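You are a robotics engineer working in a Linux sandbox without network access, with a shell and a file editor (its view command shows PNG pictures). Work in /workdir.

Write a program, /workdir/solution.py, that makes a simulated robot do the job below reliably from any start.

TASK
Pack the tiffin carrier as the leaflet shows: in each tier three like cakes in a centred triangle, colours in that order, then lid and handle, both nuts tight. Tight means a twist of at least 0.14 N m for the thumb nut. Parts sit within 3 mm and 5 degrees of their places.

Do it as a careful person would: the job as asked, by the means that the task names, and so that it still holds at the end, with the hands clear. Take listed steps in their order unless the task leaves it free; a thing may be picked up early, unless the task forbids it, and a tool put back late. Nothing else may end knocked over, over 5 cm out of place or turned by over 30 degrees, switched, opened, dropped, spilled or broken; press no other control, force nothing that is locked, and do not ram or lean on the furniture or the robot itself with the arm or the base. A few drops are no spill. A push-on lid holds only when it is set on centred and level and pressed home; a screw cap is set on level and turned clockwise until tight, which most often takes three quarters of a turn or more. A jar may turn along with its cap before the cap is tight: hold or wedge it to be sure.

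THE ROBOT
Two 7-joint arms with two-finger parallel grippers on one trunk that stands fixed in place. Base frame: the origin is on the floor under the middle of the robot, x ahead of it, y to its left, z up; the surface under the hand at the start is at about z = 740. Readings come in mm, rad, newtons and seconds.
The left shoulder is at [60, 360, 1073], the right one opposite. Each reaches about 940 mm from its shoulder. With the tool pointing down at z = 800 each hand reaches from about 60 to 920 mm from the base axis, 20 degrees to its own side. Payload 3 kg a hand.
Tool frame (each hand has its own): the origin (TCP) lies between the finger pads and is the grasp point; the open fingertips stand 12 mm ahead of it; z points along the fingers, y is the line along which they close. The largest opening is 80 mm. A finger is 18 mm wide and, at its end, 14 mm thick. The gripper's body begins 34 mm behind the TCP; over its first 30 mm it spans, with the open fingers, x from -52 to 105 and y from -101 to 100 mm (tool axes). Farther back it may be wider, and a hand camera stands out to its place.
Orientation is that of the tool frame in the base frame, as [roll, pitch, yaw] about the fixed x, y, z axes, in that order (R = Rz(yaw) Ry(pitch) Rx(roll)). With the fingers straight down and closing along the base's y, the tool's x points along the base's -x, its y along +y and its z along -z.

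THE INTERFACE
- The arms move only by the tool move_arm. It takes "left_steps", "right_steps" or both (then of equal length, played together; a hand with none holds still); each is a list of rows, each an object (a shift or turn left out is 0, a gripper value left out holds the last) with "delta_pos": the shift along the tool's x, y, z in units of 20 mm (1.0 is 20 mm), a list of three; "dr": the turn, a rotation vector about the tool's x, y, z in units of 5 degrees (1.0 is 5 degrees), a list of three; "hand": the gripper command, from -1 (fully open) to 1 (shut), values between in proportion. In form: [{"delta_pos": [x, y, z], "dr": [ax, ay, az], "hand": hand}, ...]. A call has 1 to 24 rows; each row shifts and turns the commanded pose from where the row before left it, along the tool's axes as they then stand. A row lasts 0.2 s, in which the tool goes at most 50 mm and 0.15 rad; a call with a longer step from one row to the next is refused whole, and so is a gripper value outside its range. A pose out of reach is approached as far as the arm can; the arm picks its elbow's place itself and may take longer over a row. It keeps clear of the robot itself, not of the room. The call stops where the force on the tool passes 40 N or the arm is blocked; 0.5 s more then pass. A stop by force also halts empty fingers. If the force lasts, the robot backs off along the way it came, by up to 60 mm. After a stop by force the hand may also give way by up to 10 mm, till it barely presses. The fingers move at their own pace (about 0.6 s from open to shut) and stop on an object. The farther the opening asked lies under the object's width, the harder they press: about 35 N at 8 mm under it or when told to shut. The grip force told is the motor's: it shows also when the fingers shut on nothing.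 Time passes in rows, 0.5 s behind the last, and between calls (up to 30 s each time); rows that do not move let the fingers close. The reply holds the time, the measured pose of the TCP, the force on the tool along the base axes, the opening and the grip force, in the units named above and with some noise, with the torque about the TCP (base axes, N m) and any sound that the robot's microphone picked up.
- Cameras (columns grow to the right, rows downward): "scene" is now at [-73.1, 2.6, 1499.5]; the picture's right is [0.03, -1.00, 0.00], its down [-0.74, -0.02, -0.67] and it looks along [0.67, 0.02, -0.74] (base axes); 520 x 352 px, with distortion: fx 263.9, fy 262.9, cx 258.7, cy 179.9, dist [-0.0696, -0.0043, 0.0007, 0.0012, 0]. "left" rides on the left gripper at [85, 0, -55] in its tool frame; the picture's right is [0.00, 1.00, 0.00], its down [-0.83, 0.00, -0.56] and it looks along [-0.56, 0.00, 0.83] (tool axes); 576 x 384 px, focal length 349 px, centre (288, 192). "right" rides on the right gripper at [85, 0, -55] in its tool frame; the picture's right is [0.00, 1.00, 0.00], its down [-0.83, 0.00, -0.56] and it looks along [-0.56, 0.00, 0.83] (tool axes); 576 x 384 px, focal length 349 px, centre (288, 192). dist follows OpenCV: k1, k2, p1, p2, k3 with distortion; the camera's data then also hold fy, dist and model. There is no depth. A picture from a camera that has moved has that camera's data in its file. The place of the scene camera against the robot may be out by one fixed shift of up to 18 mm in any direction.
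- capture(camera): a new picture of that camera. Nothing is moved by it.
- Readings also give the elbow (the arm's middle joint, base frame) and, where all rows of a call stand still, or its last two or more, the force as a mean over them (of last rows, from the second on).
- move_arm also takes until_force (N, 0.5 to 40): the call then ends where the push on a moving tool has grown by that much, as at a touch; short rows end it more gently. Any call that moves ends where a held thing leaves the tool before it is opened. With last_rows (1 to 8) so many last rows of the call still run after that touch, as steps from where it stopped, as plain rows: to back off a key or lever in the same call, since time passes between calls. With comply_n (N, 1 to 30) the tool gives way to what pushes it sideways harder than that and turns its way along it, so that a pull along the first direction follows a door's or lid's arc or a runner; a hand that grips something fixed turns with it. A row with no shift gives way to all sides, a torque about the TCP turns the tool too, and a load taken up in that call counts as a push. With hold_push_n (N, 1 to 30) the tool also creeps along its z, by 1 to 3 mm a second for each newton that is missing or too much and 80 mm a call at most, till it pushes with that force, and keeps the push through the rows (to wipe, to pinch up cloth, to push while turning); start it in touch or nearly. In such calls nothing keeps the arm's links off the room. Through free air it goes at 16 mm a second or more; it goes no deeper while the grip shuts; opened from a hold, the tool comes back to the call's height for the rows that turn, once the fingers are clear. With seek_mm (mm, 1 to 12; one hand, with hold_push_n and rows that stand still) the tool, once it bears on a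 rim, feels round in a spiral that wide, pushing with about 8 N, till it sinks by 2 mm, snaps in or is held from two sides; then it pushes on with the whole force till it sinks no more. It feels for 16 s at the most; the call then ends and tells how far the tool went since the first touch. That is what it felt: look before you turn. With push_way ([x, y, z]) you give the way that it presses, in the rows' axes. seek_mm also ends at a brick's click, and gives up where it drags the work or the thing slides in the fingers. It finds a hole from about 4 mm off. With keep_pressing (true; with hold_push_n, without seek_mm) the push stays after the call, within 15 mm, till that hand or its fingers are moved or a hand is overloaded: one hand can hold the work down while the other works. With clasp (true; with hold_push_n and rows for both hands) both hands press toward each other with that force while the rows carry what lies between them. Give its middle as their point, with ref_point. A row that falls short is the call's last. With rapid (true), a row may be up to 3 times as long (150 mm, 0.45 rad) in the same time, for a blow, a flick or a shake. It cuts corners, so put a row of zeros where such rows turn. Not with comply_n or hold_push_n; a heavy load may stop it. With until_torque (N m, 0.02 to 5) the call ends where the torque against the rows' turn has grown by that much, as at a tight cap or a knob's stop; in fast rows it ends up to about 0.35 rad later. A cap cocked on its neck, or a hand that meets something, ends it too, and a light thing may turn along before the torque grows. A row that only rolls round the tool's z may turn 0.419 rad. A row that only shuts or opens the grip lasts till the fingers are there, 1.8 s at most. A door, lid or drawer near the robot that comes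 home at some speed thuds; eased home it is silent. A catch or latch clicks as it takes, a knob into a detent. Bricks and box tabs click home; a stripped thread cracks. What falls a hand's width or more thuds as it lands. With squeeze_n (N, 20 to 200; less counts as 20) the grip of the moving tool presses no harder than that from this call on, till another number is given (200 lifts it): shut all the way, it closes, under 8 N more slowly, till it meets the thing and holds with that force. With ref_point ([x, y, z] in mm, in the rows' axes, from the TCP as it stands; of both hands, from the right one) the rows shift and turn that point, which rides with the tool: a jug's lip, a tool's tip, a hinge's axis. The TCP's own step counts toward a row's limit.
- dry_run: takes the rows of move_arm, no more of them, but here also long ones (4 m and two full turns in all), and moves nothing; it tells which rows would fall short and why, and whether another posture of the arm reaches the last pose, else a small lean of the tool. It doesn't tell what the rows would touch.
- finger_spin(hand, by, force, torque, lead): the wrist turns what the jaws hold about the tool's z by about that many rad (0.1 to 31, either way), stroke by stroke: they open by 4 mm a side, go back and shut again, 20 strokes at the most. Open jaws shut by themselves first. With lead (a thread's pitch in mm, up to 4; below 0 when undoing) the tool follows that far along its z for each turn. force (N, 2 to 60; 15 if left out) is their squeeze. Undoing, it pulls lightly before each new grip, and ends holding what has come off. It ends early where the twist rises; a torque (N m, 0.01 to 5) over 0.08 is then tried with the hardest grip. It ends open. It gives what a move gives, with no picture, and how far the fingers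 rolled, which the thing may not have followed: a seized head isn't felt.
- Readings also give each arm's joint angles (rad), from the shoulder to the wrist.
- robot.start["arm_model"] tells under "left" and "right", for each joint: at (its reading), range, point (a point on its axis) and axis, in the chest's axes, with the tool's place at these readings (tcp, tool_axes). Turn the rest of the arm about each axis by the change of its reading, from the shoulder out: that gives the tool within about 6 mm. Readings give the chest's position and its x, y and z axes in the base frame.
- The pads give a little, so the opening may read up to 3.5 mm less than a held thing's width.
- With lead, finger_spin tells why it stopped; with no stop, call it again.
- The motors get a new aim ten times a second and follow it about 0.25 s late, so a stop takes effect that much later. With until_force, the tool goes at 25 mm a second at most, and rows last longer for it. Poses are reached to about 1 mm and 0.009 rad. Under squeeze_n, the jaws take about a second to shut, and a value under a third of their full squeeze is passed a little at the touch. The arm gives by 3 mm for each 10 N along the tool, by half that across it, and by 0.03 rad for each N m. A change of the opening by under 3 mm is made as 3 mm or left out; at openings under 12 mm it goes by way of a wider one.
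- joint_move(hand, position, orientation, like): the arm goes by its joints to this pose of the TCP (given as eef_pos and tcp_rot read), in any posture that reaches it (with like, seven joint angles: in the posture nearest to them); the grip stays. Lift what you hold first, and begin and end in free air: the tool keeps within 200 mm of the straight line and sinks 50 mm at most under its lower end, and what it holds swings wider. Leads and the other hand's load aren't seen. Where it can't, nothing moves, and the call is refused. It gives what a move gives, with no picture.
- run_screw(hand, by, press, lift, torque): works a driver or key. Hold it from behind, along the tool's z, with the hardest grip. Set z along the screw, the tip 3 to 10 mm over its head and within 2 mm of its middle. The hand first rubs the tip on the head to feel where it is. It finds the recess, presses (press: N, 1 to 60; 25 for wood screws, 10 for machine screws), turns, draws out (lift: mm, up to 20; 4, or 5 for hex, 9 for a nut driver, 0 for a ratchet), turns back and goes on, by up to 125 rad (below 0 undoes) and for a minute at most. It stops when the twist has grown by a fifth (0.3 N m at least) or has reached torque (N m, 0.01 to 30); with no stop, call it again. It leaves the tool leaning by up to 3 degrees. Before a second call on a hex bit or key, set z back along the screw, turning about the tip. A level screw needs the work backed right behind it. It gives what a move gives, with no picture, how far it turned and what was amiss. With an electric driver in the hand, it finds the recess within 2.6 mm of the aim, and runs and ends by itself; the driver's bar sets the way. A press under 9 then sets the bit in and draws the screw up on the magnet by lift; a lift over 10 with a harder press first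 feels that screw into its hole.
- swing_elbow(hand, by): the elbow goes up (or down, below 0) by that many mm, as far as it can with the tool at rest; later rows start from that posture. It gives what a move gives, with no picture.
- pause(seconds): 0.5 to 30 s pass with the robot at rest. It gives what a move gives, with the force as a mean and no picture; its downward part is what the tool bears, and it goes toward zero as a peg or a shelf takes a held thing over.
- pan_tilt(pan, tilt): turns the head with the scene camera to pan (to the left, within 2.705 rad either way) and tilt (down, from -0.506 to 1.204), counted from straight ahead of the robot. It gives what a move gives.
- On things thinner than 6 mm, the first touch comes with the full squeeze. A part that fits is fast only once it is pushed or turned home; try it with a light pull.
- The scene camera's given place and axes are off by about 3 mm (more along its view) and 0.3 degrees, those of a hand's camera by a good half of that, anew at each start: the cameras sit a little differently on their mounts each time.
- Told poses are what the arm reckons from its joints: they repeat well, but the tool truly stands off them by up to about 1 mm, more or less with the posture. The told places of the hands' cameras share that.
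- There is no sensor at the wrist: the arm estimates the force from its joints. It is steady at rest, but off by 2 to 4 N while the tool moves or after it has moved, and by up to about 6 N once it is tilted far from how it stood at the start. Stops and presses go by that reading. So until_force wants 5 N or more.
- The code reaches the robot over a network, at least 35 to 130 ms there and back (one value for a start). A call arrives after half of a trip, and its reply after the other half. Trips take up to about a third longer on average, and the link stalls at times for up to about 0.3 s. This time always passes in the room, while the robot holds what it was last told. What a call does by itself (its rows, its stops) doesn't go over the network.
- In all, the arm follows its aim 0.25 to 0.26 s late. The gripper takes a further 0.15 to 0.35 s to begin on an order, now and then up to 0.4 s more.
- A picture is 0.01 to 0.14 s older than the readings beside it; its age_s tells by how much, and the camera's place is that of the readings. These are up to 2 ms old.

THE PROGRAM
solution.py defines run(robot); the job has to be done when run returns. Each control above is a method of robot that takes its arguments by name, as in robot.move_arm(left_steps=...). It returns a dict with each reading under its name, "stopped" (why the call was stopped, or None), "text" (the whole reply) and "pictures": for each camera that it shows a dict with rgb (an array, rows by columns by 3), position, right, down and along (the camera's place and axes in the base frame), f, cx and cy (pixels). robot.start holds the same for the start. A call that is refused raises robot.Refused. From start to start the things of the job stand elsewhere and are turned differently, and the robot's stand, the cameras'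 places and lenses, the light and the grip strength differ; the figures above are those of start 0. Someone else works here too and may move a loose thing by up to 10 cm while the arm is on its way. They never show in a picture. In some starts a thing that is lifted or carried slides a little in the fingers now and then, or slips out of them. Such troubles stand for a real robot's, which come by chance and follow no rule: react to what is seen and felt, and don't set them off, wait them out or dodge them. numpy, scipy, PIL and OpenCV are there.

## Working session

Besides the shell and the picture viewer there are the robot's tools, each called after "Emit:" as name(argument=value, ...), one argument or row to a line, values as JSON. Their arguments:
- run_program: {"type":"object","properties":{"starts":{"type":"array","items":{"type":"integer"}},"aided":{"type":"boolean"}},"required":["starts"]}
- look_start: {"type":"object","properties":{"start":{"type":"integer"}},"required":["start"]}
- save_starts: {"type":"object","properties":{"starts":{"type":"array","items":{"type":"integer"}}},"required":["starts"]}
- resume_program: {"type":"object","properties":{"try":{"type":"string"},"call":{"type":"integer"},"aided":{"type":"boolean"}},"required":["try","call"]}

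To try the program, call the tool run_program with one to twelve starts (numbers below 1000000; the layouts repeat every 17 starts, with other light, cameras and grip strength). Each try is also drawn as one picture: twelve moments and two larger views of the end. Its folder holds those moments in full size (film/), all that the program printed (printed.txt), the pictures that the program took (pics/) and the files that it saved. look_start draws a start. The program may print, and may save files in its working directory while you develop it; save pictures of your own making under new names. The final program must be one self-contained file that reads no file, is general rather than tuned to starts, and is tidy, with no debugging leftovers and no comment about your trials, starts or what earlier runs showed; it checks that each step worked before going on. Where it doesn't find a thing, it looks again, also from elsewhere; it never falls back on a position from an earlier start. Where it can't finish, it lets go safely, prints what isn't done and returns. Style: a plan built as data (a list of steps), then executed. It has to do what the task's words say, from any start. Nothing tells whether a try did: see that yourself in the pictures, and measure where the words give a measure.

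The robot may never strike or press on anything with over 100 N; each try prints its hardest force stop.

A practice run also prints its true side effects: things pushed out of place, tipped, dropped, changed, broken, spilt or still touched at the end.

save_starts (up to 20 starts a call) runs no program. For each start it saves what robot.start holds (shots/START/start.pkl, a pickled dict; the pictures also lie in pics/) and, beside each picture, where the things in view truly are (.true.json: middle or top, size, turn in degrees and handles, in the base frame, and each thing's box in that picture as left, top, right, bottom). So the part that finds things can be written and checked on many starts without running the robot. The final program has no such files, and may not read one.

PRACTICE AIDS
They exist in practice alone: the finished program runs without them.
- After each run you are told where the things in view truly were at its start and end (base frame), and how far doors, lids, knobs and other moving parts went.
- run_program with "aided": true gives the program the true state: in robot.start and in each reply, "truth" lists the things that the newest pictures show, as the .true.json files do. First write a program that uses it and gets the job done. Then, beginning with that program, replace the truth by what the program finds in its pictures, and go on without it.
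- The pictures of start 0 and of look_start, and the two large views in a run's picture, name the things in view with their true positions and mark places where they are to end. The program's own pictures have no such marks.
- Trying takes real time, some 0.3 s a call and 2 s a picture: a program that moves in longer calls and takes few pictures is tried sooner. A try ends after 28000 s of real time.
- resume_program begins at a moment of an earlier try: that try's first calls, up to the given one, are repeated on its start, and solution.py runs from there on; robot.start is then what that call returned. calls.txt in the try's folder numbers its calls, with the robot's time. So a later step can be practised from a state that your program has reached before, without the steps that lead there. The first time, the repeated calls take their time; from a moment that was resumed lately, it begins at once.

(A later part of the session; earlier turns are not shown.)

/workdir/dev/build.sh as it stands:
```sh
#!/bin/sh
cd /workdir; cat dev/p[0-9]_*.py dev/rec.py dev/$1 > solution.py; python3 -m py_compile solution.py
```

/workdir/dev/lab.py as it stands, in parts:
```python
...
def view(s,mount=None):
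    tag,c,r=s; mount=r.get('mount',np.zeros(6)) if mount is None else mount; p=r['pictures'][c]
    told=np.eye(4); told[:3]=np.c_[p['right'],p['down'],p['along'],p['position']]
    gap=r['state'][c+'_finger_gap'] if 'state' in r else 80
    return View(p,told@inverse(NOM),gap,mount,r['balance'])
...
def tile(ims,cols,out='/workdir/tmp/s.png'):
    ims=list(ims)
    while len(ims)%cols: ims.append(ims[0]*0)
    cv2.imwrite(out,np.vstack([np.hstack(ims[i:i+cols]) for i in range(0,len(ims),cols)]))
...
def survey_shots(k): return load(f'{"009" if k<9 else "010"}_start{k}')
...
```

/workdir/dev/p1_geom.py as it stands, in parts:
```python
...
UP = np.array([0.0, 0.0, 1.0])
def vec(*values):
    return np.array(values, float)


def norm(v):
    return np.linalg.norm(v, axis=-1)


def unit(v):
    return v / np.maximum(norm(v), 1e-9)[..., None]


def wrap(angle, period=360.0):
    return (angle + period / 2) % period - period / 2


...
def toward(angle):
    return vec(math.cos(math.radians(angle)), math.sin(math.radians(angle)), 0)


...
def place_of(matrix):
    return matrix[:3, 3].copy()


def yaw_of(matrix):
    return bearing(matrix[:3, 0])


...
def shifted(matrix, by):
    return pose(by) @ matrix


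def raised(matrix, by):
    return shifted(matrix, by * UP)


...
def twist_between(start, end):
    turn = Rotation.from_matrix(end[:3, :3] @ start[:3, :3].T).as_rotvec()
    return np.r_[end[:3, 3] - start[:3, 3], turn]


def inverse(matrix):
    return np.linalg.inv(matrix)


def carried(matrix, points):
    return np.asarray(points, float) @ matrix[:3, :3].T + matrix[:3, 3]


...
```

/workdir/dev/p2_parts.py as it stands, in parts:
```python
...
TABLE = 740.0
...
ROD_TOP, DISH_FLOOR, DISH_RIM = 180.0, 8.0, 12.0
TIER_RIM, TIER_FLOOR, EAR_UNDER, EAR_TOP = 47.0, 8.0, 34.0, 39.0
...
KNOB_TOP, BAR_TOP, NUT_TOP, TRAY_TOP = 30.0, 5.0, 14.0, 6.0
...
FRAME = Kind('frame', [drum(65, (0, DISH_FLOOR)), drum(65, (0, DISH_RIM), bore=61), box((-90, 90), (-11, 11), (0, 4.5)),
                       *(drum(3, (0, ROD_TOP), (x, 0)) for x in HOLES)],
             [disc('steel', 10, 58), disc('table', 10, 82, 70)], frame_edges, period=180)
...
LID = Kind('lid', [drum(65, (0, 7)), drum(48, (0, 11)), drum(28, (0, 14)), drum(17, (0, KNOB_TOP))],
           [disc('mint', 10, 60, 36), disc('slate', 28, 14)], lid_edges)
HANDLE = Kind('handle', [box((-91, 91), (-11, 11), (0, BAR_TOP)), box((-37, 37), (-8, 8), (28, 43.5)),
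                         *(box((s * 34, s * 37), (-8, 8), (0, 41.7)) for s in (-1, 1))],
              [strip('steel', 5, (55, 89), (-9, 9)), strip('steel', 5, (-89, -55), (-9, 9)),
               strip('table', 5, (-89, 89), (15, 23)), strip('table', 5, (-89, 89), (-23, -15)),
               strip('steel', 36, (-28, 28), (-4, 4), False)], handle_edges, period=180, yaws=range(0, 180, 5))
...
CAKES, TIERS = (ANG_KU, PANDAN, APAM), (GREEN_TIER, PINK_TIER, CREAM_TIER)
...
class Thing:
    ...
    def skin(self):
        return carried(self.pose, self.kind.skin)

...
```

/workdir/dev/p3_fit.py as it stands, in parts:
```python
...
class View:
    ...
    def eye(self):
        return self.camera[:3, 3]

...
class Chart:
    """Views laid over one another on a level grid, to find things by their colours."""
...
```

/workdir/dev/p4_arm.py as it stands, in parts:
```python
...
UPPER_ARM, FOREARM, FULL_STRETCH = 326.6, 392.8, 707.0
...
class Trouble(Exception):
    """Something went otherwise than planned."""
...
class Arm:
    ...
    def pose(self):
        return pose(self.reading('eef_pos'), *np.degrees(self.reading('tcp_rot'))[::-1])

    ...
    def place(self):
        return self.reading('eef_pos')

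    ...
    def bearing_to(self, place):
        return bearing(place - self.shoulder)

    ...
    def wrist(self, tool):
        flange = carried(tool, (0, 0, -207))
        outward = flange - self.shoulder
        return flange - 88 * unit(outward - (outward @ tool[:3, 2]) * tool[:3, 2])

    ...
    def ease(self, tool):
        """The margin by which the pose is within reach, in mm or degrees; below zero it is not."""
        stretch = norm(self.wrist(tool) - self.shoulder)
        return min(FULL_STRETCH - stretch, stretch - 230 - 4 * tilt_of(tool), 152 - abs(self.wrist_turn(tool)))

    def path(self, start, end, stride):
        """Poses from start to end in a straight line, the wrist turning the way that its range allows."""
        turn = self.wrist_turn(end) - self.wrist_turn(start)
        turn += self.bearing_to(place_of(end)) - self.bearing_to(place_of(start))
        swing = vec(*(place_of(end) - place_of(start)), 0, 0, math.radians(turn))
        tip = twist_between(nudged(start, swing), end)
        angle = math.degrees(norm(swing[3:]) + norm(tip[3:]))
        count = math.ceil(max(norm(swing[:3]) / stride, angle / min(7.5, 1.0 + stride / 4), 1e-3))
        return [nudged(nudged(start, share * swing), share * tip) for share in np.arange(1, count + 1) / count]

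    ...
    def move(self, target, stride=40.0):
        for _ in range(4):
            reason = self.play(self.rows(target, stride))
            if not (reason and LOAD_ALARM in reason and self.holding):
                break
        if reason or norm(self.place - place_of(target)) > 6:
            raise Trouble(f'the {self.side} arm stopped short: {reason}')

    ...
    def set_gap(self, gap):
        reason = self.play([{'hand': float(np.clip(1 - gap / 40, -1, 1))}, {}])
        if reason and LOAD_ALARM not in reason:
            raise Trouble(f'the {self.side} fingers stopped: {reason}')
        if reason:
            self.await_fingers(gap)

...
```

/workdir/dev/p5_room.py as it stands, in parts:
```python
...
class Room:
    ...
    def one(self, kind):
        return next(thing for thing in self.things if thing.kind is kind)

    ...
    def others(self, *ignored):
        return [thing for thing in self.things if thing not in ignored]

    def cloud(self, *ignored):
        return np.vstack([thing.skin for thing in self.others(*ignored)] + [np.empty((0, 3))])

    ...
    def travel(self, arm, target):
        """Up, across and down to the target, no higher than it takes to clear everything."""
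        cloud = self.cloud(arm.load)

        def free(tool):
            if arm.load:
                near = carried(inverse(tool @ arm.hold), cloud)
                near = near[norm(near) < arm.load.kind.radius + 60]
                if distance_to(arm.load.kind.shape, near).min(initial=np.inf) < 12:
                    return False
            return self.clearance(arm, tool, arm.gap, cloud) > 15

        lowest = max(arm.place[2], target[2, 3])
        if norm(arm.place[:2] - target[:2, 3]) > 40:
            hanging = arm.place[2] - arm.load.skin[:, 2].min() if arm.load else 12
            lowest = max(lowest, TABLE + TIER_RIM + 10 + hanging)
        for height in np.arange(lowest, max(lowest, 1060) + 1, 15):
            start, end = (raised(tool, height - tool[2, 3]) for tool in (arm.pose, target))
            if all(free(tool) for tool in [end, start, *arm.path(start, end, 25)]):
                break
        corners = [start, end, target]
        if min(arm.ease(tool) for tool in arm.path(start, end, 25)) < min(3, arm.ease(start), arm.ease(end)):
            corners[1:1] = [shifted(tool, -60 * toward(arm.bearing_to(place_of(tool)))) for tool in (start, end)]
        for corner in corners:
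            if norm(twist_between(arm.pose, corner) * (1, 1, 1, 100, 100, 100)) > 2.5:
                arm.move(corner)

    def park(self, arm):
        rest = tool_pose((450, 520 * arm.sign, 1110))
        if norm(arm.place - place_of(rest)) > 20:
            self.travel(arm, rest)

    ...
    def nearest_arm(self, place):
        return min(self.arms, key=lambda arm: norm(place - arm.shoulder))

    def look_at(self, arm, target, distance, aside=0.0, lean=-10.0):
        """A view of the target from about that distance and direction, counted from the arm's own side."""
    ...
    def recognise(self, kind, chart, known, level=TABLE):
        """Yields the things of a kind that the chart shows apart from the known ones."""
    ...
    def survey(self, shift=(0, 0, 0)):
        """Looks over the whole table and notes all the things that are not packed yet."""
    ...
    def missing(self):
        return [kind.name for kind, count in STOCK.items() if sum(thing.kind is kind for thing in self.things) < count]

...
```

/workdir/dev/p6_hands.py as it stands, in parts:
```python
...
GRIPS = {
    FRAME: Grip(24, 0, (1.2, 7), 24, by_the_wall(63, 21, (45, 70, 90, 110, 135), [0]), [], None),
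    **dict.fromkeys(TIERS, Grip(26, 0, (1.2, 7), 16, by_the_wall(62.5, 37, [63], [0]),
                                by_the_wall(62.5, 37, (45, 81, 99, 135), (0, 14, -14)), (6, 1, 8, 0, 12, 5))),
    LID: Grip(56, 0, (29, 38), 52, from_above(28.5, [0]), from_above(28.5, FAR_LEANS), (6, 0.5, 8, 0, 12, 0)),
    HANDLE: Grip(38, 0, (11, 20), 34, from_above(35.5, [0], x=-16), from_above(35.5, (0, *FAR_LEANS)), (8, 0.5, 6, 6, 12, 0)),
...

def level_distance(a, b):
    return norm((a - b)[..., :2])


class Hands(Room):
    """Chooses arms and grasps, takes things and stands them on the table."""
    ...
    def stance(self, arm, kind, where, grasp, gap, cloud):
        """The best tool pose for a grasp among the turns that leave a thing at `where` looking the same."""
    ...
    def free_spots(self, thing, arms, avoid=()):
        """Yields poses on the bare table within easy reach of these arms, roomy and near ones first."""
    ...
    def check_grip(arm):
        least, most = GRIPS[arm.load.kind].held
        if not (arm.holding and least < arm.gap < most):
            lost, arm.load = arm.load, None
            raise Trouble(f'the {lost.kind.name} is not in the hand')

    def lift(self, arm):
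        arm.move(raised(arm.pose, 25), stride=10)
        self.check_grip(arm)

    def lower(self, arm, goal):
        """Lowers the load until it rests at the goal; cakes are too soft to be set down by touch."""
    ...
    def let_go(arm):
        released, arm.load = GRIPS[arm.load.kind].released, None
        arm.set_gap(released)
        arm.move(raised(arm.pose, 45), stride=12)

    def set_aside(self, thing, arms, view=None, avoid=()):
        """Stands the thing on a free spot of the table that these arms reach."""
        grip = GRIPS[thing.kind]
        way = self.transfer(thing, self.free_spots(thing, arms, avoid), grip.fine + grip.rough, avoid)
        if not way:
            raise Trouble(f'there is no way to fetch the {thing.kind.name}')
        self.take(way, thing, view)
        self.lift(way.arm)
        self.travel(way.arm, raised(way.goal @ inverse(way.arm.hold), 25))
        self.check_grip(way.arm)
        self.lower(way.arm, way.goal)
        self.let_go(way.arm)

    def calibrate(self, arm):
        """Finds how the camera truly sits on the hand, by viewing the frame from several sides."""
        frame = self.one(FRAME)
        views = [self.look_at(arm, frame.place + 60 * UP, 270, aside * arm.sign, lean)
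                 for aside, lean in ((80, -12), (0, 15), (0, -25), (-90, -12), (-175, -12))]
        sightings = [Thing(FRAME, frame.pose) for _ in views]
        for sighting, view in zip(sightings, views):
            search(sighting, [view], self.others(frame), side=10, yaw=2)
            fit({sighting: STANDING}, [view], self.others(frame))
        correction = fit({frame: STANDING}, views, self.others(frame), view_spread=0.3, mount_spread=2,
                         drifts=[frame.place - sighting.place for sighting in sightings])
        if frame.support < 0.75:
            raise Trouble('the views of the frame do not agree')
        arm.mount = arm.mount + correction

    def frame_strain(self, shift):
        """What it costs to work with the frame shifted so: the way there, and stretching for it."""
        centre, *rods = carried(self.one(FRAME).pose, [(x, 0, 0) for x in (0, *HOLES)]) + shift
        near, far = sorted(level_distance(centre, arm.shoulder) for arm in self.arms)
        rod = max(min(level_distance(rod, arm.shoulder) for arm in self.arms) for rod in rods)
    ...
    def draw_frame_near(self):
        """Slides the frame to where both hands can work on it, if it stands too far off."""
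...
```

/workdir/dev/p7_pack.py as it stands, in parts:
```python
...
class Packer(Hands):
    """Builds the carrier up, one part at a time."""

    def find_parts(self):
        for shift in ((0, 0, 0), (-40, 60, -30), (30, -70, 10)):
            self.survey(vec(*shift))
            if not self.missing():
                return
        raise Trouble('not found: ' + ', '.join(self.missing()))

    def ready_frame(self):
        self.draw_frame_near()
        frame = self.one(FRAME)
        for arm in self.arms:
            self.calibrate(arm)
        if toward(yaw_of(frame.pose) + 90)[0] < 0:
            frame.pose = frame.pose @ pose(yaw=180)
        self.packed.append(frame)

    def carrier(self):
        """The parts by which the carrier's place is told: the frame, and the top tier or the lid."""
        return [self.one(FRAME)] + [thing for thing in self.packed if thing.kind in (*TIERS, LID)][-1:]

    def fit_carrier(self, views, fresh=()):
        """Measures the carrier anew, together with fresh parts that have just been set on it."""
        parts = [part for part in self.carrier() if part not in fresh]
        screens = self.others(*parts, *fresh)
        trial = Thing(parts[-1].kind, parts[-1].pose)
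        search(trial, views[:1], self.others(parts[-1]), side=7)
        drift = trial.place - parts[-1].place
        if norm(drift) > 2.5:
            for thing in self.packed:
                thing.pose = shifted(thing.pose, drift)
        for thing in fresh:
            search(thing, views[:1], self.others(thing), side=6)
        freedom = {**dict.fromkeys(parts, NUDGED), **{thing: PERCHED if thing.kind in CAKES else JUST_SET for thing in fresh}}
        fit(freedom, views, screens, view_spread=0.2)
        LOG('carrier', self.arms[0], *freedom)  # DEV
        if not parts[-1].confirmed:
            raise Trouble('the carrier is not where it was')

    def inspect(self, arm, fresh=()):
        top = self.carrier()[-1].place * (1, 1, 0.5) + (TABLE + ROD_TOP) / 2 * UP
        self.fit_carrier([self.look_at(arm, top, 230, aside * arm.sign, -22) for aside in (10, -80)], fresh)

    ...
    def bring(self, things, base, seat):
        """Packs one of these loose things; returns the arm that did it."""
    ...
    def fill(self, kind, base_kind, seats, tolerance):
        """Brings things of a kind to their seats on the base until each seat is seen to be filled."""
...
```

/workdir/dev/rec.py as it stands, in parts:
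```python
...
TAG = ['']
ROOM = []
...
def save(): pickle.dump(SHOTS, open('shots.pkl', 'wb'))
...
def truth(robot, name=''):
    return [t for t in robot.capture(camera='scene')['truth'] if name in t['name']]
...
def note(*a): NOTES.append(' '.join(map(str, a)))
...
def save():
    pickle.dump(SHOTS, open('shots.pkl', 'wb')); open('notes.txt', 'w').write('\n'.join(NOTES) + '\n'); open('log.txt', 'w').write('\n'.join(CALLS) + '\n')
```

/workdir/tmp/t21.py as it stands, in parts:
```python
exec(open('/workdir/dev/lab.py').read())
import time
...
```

```bash
cd /workdir; tail -12 runs/028_start0/log.txt | cut -c1-230; cat runs/028_start0/notes.txt; echo; tail -8 runs/028_start1/log.txt | cut -c1-230; cat runs/028_start1/notes.txt
```

```text
[17] 111.7 l move_arm n5   -> [652.4 100.  972. ] h -13.9 t 22.0 F [-0.6 -0.8  1.5] M [-0.01 -0.15 -0.02] gap 79.9 grip 0.0 
[18] 115.3 l move_arm n14   -> [640.5  92.6 972.6] h -104.1 t 22.1 F [-0.8 -2.8  2.2] M [ 0.23  0.06 -0.09] gap 79.9 grip 0.1 
[19] 120.2 l move_arm n20   -> [653.4 292.7 971.5] h 26.0 t 10.5 F [-1.  -0.4  1.7] M [-0.05 -0.17 -0.01] gap 79.9 grip 0.0 
[19] 121.2 l move_arm n2   -> [652.9 291.9 950.7] h 25.8 t 9.8 F [-0.2 -0.1  0.1] M [-0.03 -0.03 -0.03] gap 79.9 grip 0.0 
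[20] 125.0 l move_arm n13   -> [743.8 349.9 949.9] h -51.3 t 0.0 F [ 0.3 -1.   2.2] M [-0.11 -0.06 -0.04] gap 79.9 grip 0.0 
[20] 126.6 l move_arm n5   -> [742.3 349.6 826.6] h -50.6 t 0.2 F [ 0.1 -0.9  1.8] M [ 0.07  0.09 -0.05] gap 79.9 grip 0.1 
[20] 128.0 l move_arm n2 [26.0]  -> [742.3 349.8 826.6] h -50.6 t 0.4 F [ 0.6 -0.9  1.6] M [ 0.08  0.02 -0.02] gap 25.8 grip 0.0 
[21] 129.6 l move_arm n4   -> [743.3 349.7 805.1] h -51.1 t 0.2 F [ 0.1 -1.8  1.8] M [ 0.16  0.11 -0.11] gap 25.8 grip 0.1 
[21] 132.4 l move_arm n11  {'until_force': 8} -> [743.6 350.2 777.2] h -51.1 t 0.2 F [-0.4 -2.3  2.4] M [0.15 0.03 0.03] gap 25.8 grip 0.2 
[21] 133.6 l move_arm n2 [0.0]  -> [743.6 350.1 777.1] h -51.1 t 0.3 F [-0.9 -2.2  2.4] M [ 0.11 -0.01  0.01] gap 2.7 grip 34.6 
[21] 135.0 l move_arm n4   -> [743.2 349.7 801.5] h -51.1 t 0.2 F [-0.4 -1.2  0.3] M [ 0.14 -0.07  0.02] gap 2.7 grip 34.4 
[21] 136.5 l move_arm n6   -> [743.2 350.6 932.1] h -51.0 t 0.2 F [ 0.2 -1.2  0.8] M [ 0.09  0.06 -0.16] gap 0.0 grip 27.0 stopped in row 4 (left hand): the held thing left the tool; the commanded pose is now the measured one
[19] 115s l carrier gap 79.9 grip 0.1 Fz 2.2 frame [642.27 102.21 739.57] yaw -91.6  tilt 0.1 sup 0.97/1071
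[21] 128s l under gap 25.8 grip 0.0 Fz 1.6 green tier [694.37 310.69 739.44] yaw 102.1 in hand [  0.59 -61.29  87.56] tilt 0.1 sup 0.97/675
[21] 134s l taken gap 2.7 grip 34.6 Fz 2.4 green tier [694.37 310.69 740.  ] yaw 102.1 in hand [  0.08 -63.    37.2 ] tilt 0.1 sup 0.97/675
        5.05

[15] 86.7 r move_arm n2   -> [637.2  24.6 979.7] h 33.6 t 9.1 F [-0.9 -0.5 -0.1] M [ 0.03 -0.12 -0.24] gap 79.9 grip 0.1 
[15] 90.0 r move_arm n14   -> [687.   21.8 979.9] h -236.3 t 12.3 F [-0.9 -1.5  0.4] M [ 0.07 -0.18 -0.09] gap 79.9 grip 0.0 
[16] 93.4 r move_arm n13   -> [696.2  61.5 979.8] h -151.1 t 12.1 F [-0.6 -0.3 -1.3] M [-0.15  0.1  -0.15] gap 79.9 grip 0.0 
[17] 96.8 r move_arm n5   -> [ 695.5   61.9 1110.6] h -151.1 t 12.0 F [-0.5 -1.5  0.1] M [ 0.03  0.   -0.08] gap 79.9 grip 0.0 
[17] 100.6 r move_arm n16   -> [ 563.8 -248.  1108.8] h -262.5 t 14.1 F [ 0.3  0.  -0.8] M [-0.19  0.16 -0.16] gap 79.9 grip 0.0 
[17] 104.2 r move_arm n15   -> [ 448.3 -519.1 1108.1] h -0.1 t 0.3 F [ 1.3  0.6 -1.2] M [-0.08  0.25 -0.13] gap 79.9 grip 0.0 
[17] 105.2 r move_arm n2   -> [ 450.1 -520.1 1110.2] h -0.1 t 0.2 F [0.4 0.4 0.1] M [-0.04  0.2  -0.15] gap 79.9 grip 0.1 
[17] 109.0 l move_arm n15   -> [ 674.1   59.6 1109.2] h -1.8 t 21.6 F [-0.6 -2.8  0.4] M [ 0.18 -0.11  0.04] gap 79.9 grip 0.1 
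```

View /workdir/runs/028_start0/film.png

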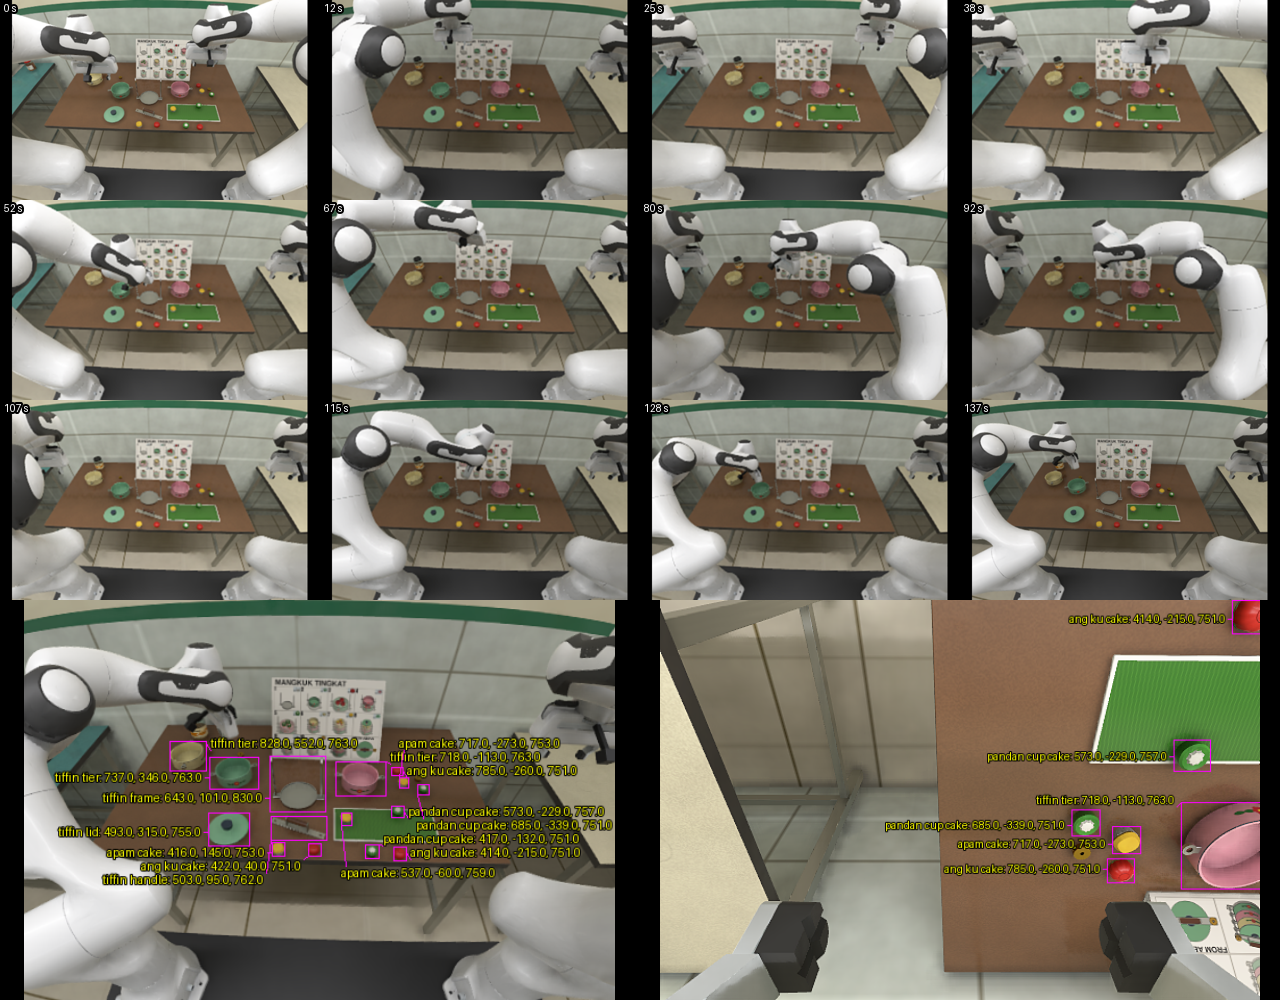

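```bash
cd /workdir; cat runs/028_start0/printed.txt | tail -5; grep -n "^\[21\]" runs/017_start0/log.txt | cut -c1-200; ls runs/028_start0/film
```

```text
TROUBLE the left arm stopped short: stopped in row 4 (left hand): the held thing left the tool; the commanded pose is now the measured one
51:[21] 129.2 l move_arm n4   -> [743.5 350.6 804. ] h -51.2 t 0.1 F [-0.6 -1.8  1.8] M [0.27 0.08 0.01] gap 25.8 grip 0.1 
52:[21] 132.1 l move_arm n11  {'until_force': 8} -> [742.5 349.5 776.9] h -51.1 t 0.4 F [-0.8 -1.9  1.9] M [0.11 0.   0.04] gap 25.8 grip 0.0 
53:[21] 133.3 l move_arm n2 [0.0]  -> [742.5 349.5 777. ] h -51.2 t 0.3 F [-0.7 -1.9  1.9] M [ 0.23 -0.02  0.04] gap 2.7 grip 34.8 
54:[21] 134.7 l move_arm n4   -> [742.4 349.8 802.1] h -51.1 t 0.2 F [-1.  -1.3 -0.3] M [ 0.09  0.02 -0.16] gap 2.7 grip 35.6 
55:[21] 136.6 l move_arm n6   -> [743.2 349.6 970.8] h -51.1 t 0.2 F [ 0.3 -1.4 -0.5] M [ 0.15 -0.02 -0.21] gap 2.7 grip 34.9 
56:[21] 138.6 l move_arm n7   -> [698.1 128.3 971.2] h -64.6 t 0.5 F [-0.5 -1.3 -0.2] M [ 0.26 -0.02 -0.09] gap 2.7 grip 35.2 
00_0s.png
01_12s.png
02_25s.png
03_38s.png
04_52s.png
05_67s.png
06_80s.png
07_92s.png
08_107s.png
09_115s.png
10_128s.png
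11_137s.png
```

```bash
cd /workdir; cat > tmp/t22.py <<'E'
exec(open('/workdir/dev/lab.py').read())
ims=[]
for k in range(0,17):
    sh=[s for s in survey_shots(k) if s[1]!='scene']; V=[view(s) for s in sh]
    low=vec(300,-760); C=3.0; size=(300,520)
    acc=np.zeros((size[1],size[0],4),np.float32)
    for v in V:
        plane=np.c_[C*np.eye(3)[:,:2],vec(*low,TABLE+10)-v.eye]; lens=np.array([[v.focus,0,v.centre[0]],[0,v.focus,v.centre[1]],[0,0,1]])
        w=v.steepness**2
        acc+=cv2.warpPerspective(np.dstack([v.rgb*w[...,None],w]),lens@v.camera[:3,:3].T@plane,size,flags=cv2.INTER_LINEAR|cv2.WARP_INVERSE_MAP)
    im=np.clip(acc[...,:3]/(acc[...,3:]+1e-9),0,255).astype(np.uint8)[...,::-1]
    im=np.ascontiguousarray(im.transpose(1,0,2)[::-1,::-1]); im=cv2.resize(im,None,fx=.75,fy=.75,interpolation=cv2.INTER_AREA); cv2.putText(im,str(k),(5,20),0,.7,(0,255,255),2); ims.append(im)
tile(ims,4)
E
python3 tmp/t22.py
```

```text
(no output)
```

View /workdir/tmp/s.png

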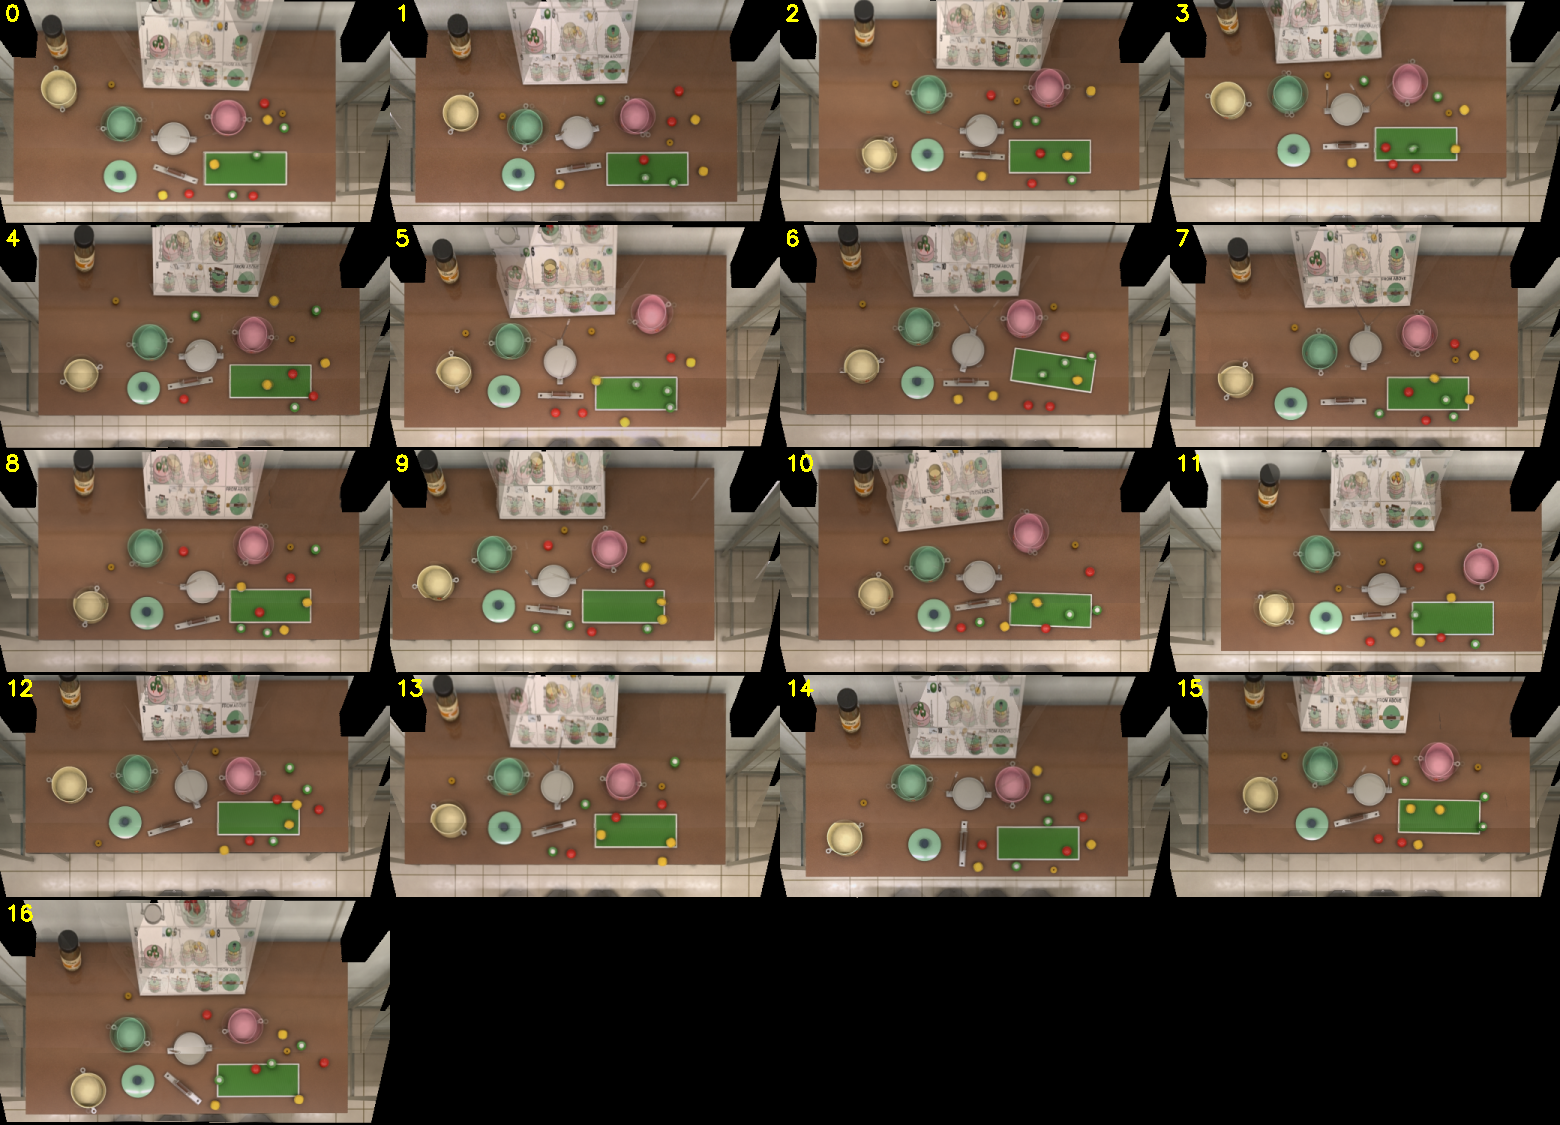

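```bash
cd /workdir/dev; cat > /workdir/tmp/ed.py <<'E'
def sub(f,a,b):
    f='/workdir/dev/'+f; s=open(f).read(); assert s.count(a)==1,(f,a[:60],s.count(a)); open(f,'w').write(s.replace(a,b))
def between(f,a,z,b):
    f='/workdir/dev/'+f; s=open(f).read(); assert s.count(a)==1,(f,a[:60],s.count(a)); i=s.index(a); j=s.index(z,i+1) if z else len(s); open(f,'w').write(s[:i]+b+s[j:])
E
python3 - <<'E'
exec(open('/workdir/tmp/ed.py').read())
between('p5_room.py',"        lowest = max(arm.place[2], target[2, 3])","    def park(",'''        lowest = min(arm.place[2], target[2, 3])
        if level_distance(arm.place, place_of(target)) > 40:
            hanging = arm.place[2] - arm.load.skin[:, 2].min() if arm.load else 12
            lowest = max(lowest, TABLE + TIER_RIM + 10 + hanging)
        for height in np.arange(lowest, max(lowest, 1080) + 1, 15):
            start, end = (arm.within_reach(raised(tool, max(0, height - tool[2, 3]))) for tool in (arm.pose, target))
            if all(free(tool) for tool in [end, start, *arm.path(start, end, 25)]):
                break
        corners = [start, end, target]
        way = arm.path(start, end, 25)
        if min(arm.ease(tool) for tool in way) < min(3, arm.ease(start), arm.ease(end)):
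            corners[1:1] = [arm.within_reach(tool, 25) for tool in way[len(way) // 4::len(way) // 4 + 1]]
        for corner in corners:
            if norm(twist_between(arm.pose, corner) * (1, 1, 1, 100, 100, 100)) > 2.5:
                arm.move(corner, stride=25 if arm.load else 40)

''')
sub('p4_arm.py','''    def path(self, start, end, stride):''','''    def within_reach(self, tool, margin=0.0):
        """The pose, drawn back toward the shoulder if the arm would be stretched there."""
        excess = norm(self.wrist(tool) - self.shoulder) + margin - FULL_STRETCH
        return shifted(tool, -1.2 * max(0, excess) * toward(self.bearing_to(place_of(tool))))

    def path(self, start, end, stride):''')
sub('p6_hands.py','''def level_distance(a, b):
    return norm((a - b)[..., :2])


''','')
sub('p1_geom.py','''def unit(v):''','''def level_distance(a, b):
    return norm((a - b)[..., :2])


def unit(v):''')
between('p6_hands.py',"        self.lift(way.arm)\n        self.travel(way.arm, raised(way.goal","    def calibrate(",'''        self.lift(way.arm)
        self.stand(way.arm, way.goal)

    def stand(self, arm, goal):
        self.travel(arm, raised(goal @ inverse(arm.hold), 25))
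        self.check_grip(arm)
        self.lower(arm, goal)
        self.let_go(arm)

    def free_hand(self, arm):
        """Stands whatever the hand still carries on the table, and takes the hand out of the way."""
        load = arm.load
        if load and arm.holding and load.place[2] > TABLE + TRAY_TOP + 2:
            arm.move(raised(arm.pose, 15), stride=5)
            spots = (self.stance(arm, load.kind, spot, inverse(arm.hold), GRIPS[load.kind].released, self.cloud(load))
                     for spot in self.free_spots(load, [arm]))
            tool = next((spot.tool for spot in spots if spot.tool is not None), None)
            if tool is not None:
                self.stand(arm, tool @ arm.hold)
        arm.load = None
        if arm.holding:
            arm.set_gap(arm.gap + 9)
        self.park(arm)

''')
sub('p6_hands.py',"""            lost, arm.load = arm.load, None
            raise Trouble(f'the {lost.kind.name} is not in the hand')""","""            raise Trouble(f'the {arm.load.kind.name} is not in the hand')""")
between('p7_pack.py',"    def find_parts(self):","    def carrier(self):",'''    def find_parts(self):
        for shift in ((0, 0, 0), (-40, 60, -30), (30, -70, 10)):
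            self.survey(vec(*shift))
            if self.packed:
                self.find_carrier()
            if not self.missing():
                return
        raise Trouble('not found: ' + ', '.join(self.missing()))

    def ready_frame(self):
        self.draw_frame_near()
        frame = self.one(FRAME)
        for arm in self.arms:
            if not arm.mount.any():
                self.calibrate(arm)
        if toward(yaw_of(frame.pose) + 90)[0] < 0:
            frame.pose = frame.pose @ pose(yaw=180)
        self.packed = [frame]

    def find_carrier(self):
        """Finds the carrier anew, and any cake that has fallen into its top tier."""
        top = self.carrier()[-1]
        arm = self.nearest_arm(top.place)
        views = [self.look_at(arm, top.place + 30 * UP, 300, aside * arm.sign, -25) for aside in (10, -80)]
        chart = Chart(views, top.place - 200, top.place + 200)
        found = next(self.recognise(top.kind, chart, self.others(*self.packed), top.place[2]), None)
        if found:
            turn = wrap(yaw_of(found.pose) - yaw_of(top.pose), 180) if top.kind.period else 0
            change = pose(found.place * (1, 1, 0), turn) @ pose(-top.place * (1, 1, 0))
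            for thing in self.packed:
                thing.pose = change @ thing.pose
        for kind in CAKES if top.kind in TIERS else ():
            for cake in self.recognise(kind, chart, self.things, top.place[2] + TIER_FLOOR):
                if kind.name in self.missing() and level_distance(cake.place, top.place) < 50:
                    self.things.append(cake)
                    self.packed.append(cake)
        self.inspect(arm)

    def recover(self):
        """Frees both hands and takes stock afresh; an empty frame may have to be drawn near again."""
        self.restlessness = 3.0
        for arm in self.arms:
            self.free_hand(arm)
        unfilled = len(self.packed) == 1
        if unfilled:
            self.packed = []
        self.find_parts()
        if unfilled:
            self.ready_frame()

''')
E
cat > e3.py <<'E'
TRIANGLE = [26 * toward(angle) + TIER_FLOOR * UP for angle in (90, 210, 330)]
def attempt(H, f):
    for k in range(4):
        try:
            if k: H.recover()
            return f()
        except Trouble as e:
            print('TROUBLE', H.arms[0].readings['time'], e); note('TROUBLE', e)
    raise Trouble('gave up')
def run(robot):
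    H = Packer(robot); ROOM.append(H)
    try:
        TAG[0] = 'survey'; attempt(H, H.find_parts); TAG[0] = 'calib'; attempt(H, H.ready_frame)
        z = DISH_FLOOR
        for kind, cake in zip(TIERS, CAKES):
            TAG[0] = kind.name
            arm = attempt(H, lambda: H.bring([H.one(kind)], H.one(FRAME), vec(0, 0, z))); tier = H.one(kind); H.inspect(arm, [tier])
            t = min(truth(robot, 'tier'), key=lambda t: norm(t['centre'] - tier.place - 23 * UP)); print('TRUTH', t['centre'], t['yaw'], t['tilt'], t['foot_top_z'])
            z = t['foot_top_z'][0] - TABLE + 44
            TAG[0] = cake.name
            attempt(H, lambda: H.fill(cake, kind, TRIANGLE, 1.6))
            for t in robot.capture(camera=min(H.arms, key=lambda a: norm(a.place - tier.place)).side)['truth']:
                if 'cake' in t['name'] and norm(t['centre'] - tier.place - 20 * UP) < 45: print('  TRUTH', carried(inverse(tier.pose), t['centre']), t['foot_top_z'], t['tilt'])
        TAG[0] = 'lid'; arm = attempt(H, lambda: H.bring([H.one(LID)], tier, vec(0, 0, 45))); lid = H.one(LID); H.inspect(arm, [lid])
        print('TRUTH', truth(robot, 'lid'))
        TAG[0] = 'handle'; arm = attempt(H, lambda: H.bring([H.one(HANDLE)], H.one(FRAME), vec(0, 0, lid.place[2] - TABLE + 30))); H.inspect(arm, [H.one(HANDLE)])
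        print('TRUTH', truth(robot, 'handle'))
    except Trouble as e:
        print('TROUBLE', e)
    finally:
        save()
E
./build.sh e3.py
```

```text
(no output)
```

Emit:
run_program(
  starts=[0,1],
  aided=true,
)

```text
start 0: the program ran to its end; ended at 1054 s after 605 calls; force stops 0; side effects: none; picture: runs/029_start0/film.png
truly, at the start (base frame, mm): tiffin frame middle [643.0, 101.0, 830.0], turned -92.0 degrees; tiffin tier middle [695.0, 310.0, 763.0], turned -78.0 degrees; ang ku cake middle [422.0, 40.0, 751.0], turned -162.0 degrees; ang ku cake middle [785.0, -260.0, 751.0], turned -114.0 degrees; ang ku cake middle [414.0, -215.0, 751.0], turned -58.0 degrees; tiffin tier middle [718.0, -113.0, 763.0], turned -94.0 degrees; pandan cup cake middle [573.0, -229.0, 757.0], turned -112.0 degrees; pandan cup cake middle [417.0, -132.0, 751.0], turned 4.0 degrees; pandan cup cake middle [685.0, -339.0, 751.0], turned 87.0 degrees; tiffin tier middle [828.0, 552.0, 763.0], turned -171.0 degrees; apam cake middle [416.0, 145.0, 753.0], turned 149.0 degrees; apam cake middle [717.0, -273.0, 753.0], turned 84.0 degrees; apam cake middle [537.0, -60.0, 759.0], turned -111.0 degrees; tiffin lid middle [493.0, 315.0, 755.0], turned -117.0 degrees; tiffin handle middle [503.0, 95.0, 762.0], turned -110.0 degrees; thumb nut middle [859.0, 350.0, 747.0], turned 42.0 degrees
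truly, at the end (base frame, mm): tiffin frame middle [643.0, 101.0, 830.0], turned -92.0 degrees; tiffin tier middle [642.0, 101.0, 771.0], turned -92.0 degrees; tiffin tier middle [643.0, 102.0, 813.0], turned -92.0 degrees; tiffin tier middle [643.0, 101.0, 855.0], turned 88.0 degrees; apam cake middle [717.0, -273.0, 753.0], turned 84.0 degrees; apam cake middle [537.0, -60.0, 759.0], turned -111.0 degrees; tiffin lid middle [493.0, 315.0, 755.0], turned -117.0 degrees; tiffin handle middle [503.0, 95.0, 762.0], turned -110.0 degrees; thumb nut middle [743.0, -332.0, 747.0], turned 87.0 degrees; kuih board middle [525.0, -185.0, 743.0], turned -90.0 degrees; leaflet middle [941.0, 9.0, 873.0], turned -92.0 degrees
TRUTH [642.0, 101.0, 771.0] -92.0 0 [748.0, 795.0]
TROUBLE 175.8 the red cake is not in the hand
  TRUTH [-0.92 25.35 19.7 ] [756.0, 778.0] 0
  TRUTH [-21.83 -13.26  19.67] [756.0, 778.0] 0
  TRUTH [ 22.18 -13.01  19.66] [756.0, 778.0] 0
TRUTH [643.0, 102.0, 813.0] -92.0 0 [790.0, 837.0]
  TRUTH [ 22.62 -12.98  19.68] [798.0, 821.0] 0
  TRUTH [-0.71 26.26 19.7 ] [798.0, 821.0] 0
  TRUTH [-22.39 -13.49  19.72] [798.0, 821.0] 0
TRUTH [643.0, 101.0, 855.0] 88.0 0 [832.0, 879.0]
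TROUBLE 725.6 there is no way to fetch the yellow cake
TROUBLE 875.4 not found: thumb nut
TROUBLE 988.4 the yellow cake is not under the hand
TROUBLE 1053.8 the yellow cake is not under the hand
TROUBLE gave up

start 1: the program ran to its end; ended at 725 s after 402 calls; force stops 0; side effects: none; picture: runs/029_start1/film.png
truly, at the start (base frame, mm): tiffin frame middle [671.0, 48.0, 830.0], turned -77.0 degrees; tiffin tier middle [686.0, 250.0, 763.0], turned 178.0 degrees; ang ku cake middle [559.0, -221.0, 757.0], turned -50.0 degrees; ang ku cake middle [836.0, -362.0, 751.0], turned -113.0 degrees; ang ku cake middle [713.0, -333.0, 751.0], turned -42.0 degrees; tiffin tier middle [726.0, -187.0, 763.0], turned 30.0 degrees; pandan cup cake middle [485.0, -227.0, 757.0], turned -2.0 degrees; pandan cup cake middle [798.0, -46.0, 751.0], turned -70.0 degrees; pandan cup cake middle [467.0, -339.0, 757.0], turned 141.0 degrees; tiffin tier middle [739.0, 509.0, 763.0], turned -29.0 degrees; apam cake middle [462.0, 119.0, 753.0], turned 110.0 degrees; apam cake middle [512.0, -457.0, 753.0], turned 128.0 degrees; apam cake middle [719.0, -426.0, 753.0], turned -77.0 degrees; tiffin lid middle [502.0, 284.0, 755.0], turned -81.0 degrees; tiffin handle middle [528.0, 42.0, 762.0], turned -82.0 degrees; thumb nut middle [735.0, 348.0, 747.0], turned 106.0 degrees
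truly, at the end (base frame, mm): tiffin frame middle [671.0, 48.0, 830.0], turned -77.0 degrees; tiffin tier middle [672.0, 48.0, 771.0], turned 103.0 degrees; tiffin tier middle [671.0, 49.0, 813.0], turned 103.0 degrees; pandan cup cake middle [695.0, 53.0, 809.0], turned 111.0 degrees; pandan cup cake middle [798.0, -46.0, 751.0], turned -70.0 degrees; pandan cup cake middle [467.0, -339.0, 757.0], turned 141.0 degrees; tiffin tier middle [739.0, 509.0, 763.0], turned -29.0 degrees; apam cake middle [462.0, 119.0, 753.0], turned 110.0 degrees; apam cake middle [512.0, -457.0, 753.0], turned 128.0 degrees; tiffin lid middle [502.0, 284.0, 755.0], turned -81.0 degrees; tiffin handle middle [528.0, 42.0, 762.0], turned -82.0 degrees; thumb nut middle [735.0, 348.0, 747.0], turned 106.0 degrees; thumb nut middle [629.0, -324.0, 747.0], turned -25.0 degrees; leaflet middle [964.0, 57.0, 873.0], turned -89.0 degrees; kuih board middle [525.0, -235.0, 743.0], turned -90.0 degrees
TRUTH [672.0, 48.0, 771.0] 103.0 0 [748.0, 795.0]
  TRUTH [ 23.19 -13.48  18.43] [756.0, 778.0] 0
  TRUTH [-20.73 -12.4   18.5 ] [756.0, 778.0] 0
  TRUTH [ 0.8  26.71 18.47] [756.0, 778.0] 0
TROUBLE 335.6 the pink tier is not under the hand
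TRUTH [671.0, 49.0, 813.0] 103.0 0 [790.0, 837.0]
TROUBLE 507.1 there is no way to fetch the green cake
TROUBLE 581.0 the green cake is not under the hand
TROUBLE 652.8 the green cake is not under the hand
TROUBLE 724.6 the green cake is not under the hand
TROUBLE gave up
```

```bash
cd /workdir; n=runs/029_start0; grep -n -B7 -A1 TROUBLE $n/notes.txt | cut -c1-200; grep -E "^\[27\]" $n/log.txt | cut -c1-220
```

```text
14-[23] 138s l seated gap 2.7 grip 35.3 Fz 2.1 [0.87 0.75 9.58]
15-[25] 150s l carrier gap 79.9 grip 0.1 Fz 2.3 frame [642.33 102.25 739.34] yaw -91.6  tilt 0.1 sup 0.95/526
16-        green tier [641.34 101.12 747.35] yaw -91.5  tilt 0.1 sup 0.98/723
17-[25] 150s l fill gap 79.9 grip 0.1 Fz 2.3 red cake
18-        []
19-        0
20-[27] 161s l under gap 51.7 grip 0.1 Fz 3.9 red cake [421.62  40.17 739.79] yaw -0.0 in hand [-9.11  0.04 68.31] tilt 0.0 sup 0.51/73
21:TROUBLE the red cake is not in the hand
22-[39] 229s l carrier gap 79.9 grip 0.1 Fz 1.1 frame [642.14 102.4  739.27] yaw -91.6  tilt 0.2 sup 0.91/509
--
209-[97] 720s l carrier gap 79.9 grip 0.0 Fz 0.3 frame [642.1  102.17 739.39] yaw -91.6  tilt 0.0 sup 0.91/326
210-        cream tier [642.3  102.08 831.18] yaw -91.9  tilt 0.2 sup 0.98/741
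211-        yellow cake [668.88 100.83 836.12] yaw -91.9  tilt 0.0 sup 0.95/114
212-[97] 720s l fill gap 79.9 grip 0.0 Fz 0.3 yellow cake
213-        [[0.4, 26.6, 4.9]]
214-        1
215-[98] 726s l staging gap 79.9 grip 0.0 Fz 2.1 yellow cake [670.27 101.06 836.4 ] yaw -0.0  tilt 0.0 sup 0.95/114
216:TROUBLE there is no way to fetch the yellow cake
217-[110] 779s l carrier gap 79.9 grip 0.1 Fz 1.7 frame [642.15 102.1  739.31] yaw -91.6  tilt 0.0 sup 0.92/327
218-        cream tier [642.23 102.03 831.11] yaw -91.9  tilt 0.2 sup 0.99/744
219-[122] 827s l carrier gap 79.9 grip 0.0 Fz 1.4 frame [642.26 102.13 739.24] yaw -91.6  tilt 0.0 sup 0.93/333
220-        cream tier [642.35 101.96 830.93] yaw -91.9  tilt 0.2 sup 0.98/737
221-[134] 875s l carrier gap 79.9 grip 0.1 Fz 2.3 frame [642.46 102.02 739.33] yaw -91.6  tilt 0.0 sup 0.93/334
222-        cream tier [642.47 101.9  831.14] yaw -91.9  tilt 0.2 sup 0.98/741
223:TROUBLE not found: thumb nut
224-[146] 926s l carrier gap 79.9 grip 0.1 Fz 2.8 frame [642.32 102.22 739.44] yaw -91.6  tilt 0.0 sup 0.92/332
225-        cream tier [642.39 102.05 831.18] yaw -91.9  tilt 0.2 sup 0.98/742
226-[158] 975s l carrier gap 79.9 grip 0.1 Fz 2.1 frame [642.49 102.16 739.36] yaw -91.6  tilt 0.1 sup 0.93/334
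227-        cream tier [642.44 101.99 831.17] yaw -91.9  tilt 0.2 sup 0.97/731
228-[158] 975s l fill gap 79.9 grip 0.1 Fz 2.1 yellow cake
229-        [[0.5, 27.4, 0.4]]
230-        1
231:TROUBLE the yellow cake is not under the hand
232-[173] 1041s l carrier gap 79.9 grip 0.0 Fz 1.9 frame [642.69 102.21 739.32] yaw -91.6  tilt 0.1 sup 0.93/333
233-        cream tier [642.57 102.03 831.12] yaw -91.9  tilt 0.2 sup 0.97/735
234-[173] 1041s l fill gap 79.9 grip 0.0 Fz 1.9 yellow cake
235-        [[0.7, 27.0, 0.5]]
236-        1
237:TROUBLE the yellow cake is not under the hand
[27] 162.6 l move_arm n4   -> [421.9  39.7 788.7] h -30.2 t 7.0 F [-0.8  0.1  3.2] M [-0.09  0.    0.07] gap 51.7 grip 0.1 
[27] 163.6 l move_arm n2   -> [421.9  39.8 787.7] h -29.7 t 6.7 F [-1.3 -0.1  3.5] M [ 0.   -0.16  0.09] gap 51.7 grip 0.1 
[27] 166.4 l move_arm n11  {'until_force': 8} -> [421.   40.4 758.7] h -29.8 t 7.2 F [-0.3 -0.8  3.1] M [-0.03 -0.12  0.03] gap 51.7 grip 0.1 
[27] 167.8 l move_arm n2 [35.2]  -> [421.1  40.4 758.8] h -29.8 t 7.2 F [-0.4 -1.   3.3] M [-0.01 -0.12  0.02] gap 34.7 grip 0.1 
[27] 169.4 l move_arm n2 [32.8]  -> [421.1  40.4 758.8] h -29.8 t 7.2 F [-0.4 -1.   3.3] M [-0.01 -0.11  0.01] gap 32.0 grip 0.1 
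[27] 170.6 l pause n0  {'seconds': 0.6} -> [421.1  40.3 758.8] h -29.8 t 7.2 F [-0.4 -0.9  3.2] M [-0.01 -0.14  0.03] gap 32.0 grip 0.1 
[27] 172.2 l move_arm n2 [39.8]  -> [421.1  40.3 758.8] h -29.8 t 7.2 F [-0.3 -0.9  3.3] M [ 0.   -0.14  0.02] gap 39.8 grip 0.1 
[27] 173.6 l move_arm n2 [35.2]  -> [421.1  40.4 758.8] h -29.8 t 7.2 F [-0.4 -0.9  3.3] M [-0.02 -0.13  0.02] gap 34.7 grip 0.1 
[27] 174.6 l move_arm n2 [32.3]  -> [421.1  40.4 758.8] h -29.8 t 7.2 F [-0.3 -0.9  3.3] M [-0.01 -0.14  0.02] gap 32.0 grip 0.1 
[27] 175.8 l pause n0  {'seconds': 0.6} -> [421.1  40.3 758.8] h -29.8 t 7.2 F [-0.2 -0.8  3.2] M [-0.03 -0.12  0.02] gap 32.0 grip 0.0 
[27] 177.1 l move_arm n3   -> [421.   40.8 809.4] h -29.8 t 7.2 F [-0.1  0.4  0.8] M [-0.22 -0.09 -0.14] gap 32.0 grip 0.1 
[27] 181.0 l move_arm n16   -> [ 451.   518.2 1111.7] h -0.1 t 0.2 F [ 1.1 -1.7  0.4] M [ 0.06  0.15 -0.03] gap 32.0 grip 0.2 
[27] 182.0 l move_arm n2   -> [ 450.3  520.3 1109.6] h -0.2 t 0.1 F [ 1.4 -1.2  0.8] M [-0.03  0.06  0.03] gap 32.0 grip 0.0 
[27] 183.7 l move_arm n2 [80.0]  -> [ 450.3  520.2 1109.6] h -0.2 t 0.2 F [ 1.4 -1.3  0.9] M [-0.01  0.08  0.05] gap 79.9 grip 0.1 
[27] 185.1 l move_arm n4   -> [ 469.7  449.4 1105.4] h -0.2 t 18.2 F [-1.  -1.3  1.7] M [-0.06 -0.13 -0.08] gap 79.9 grip 0.1 
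```

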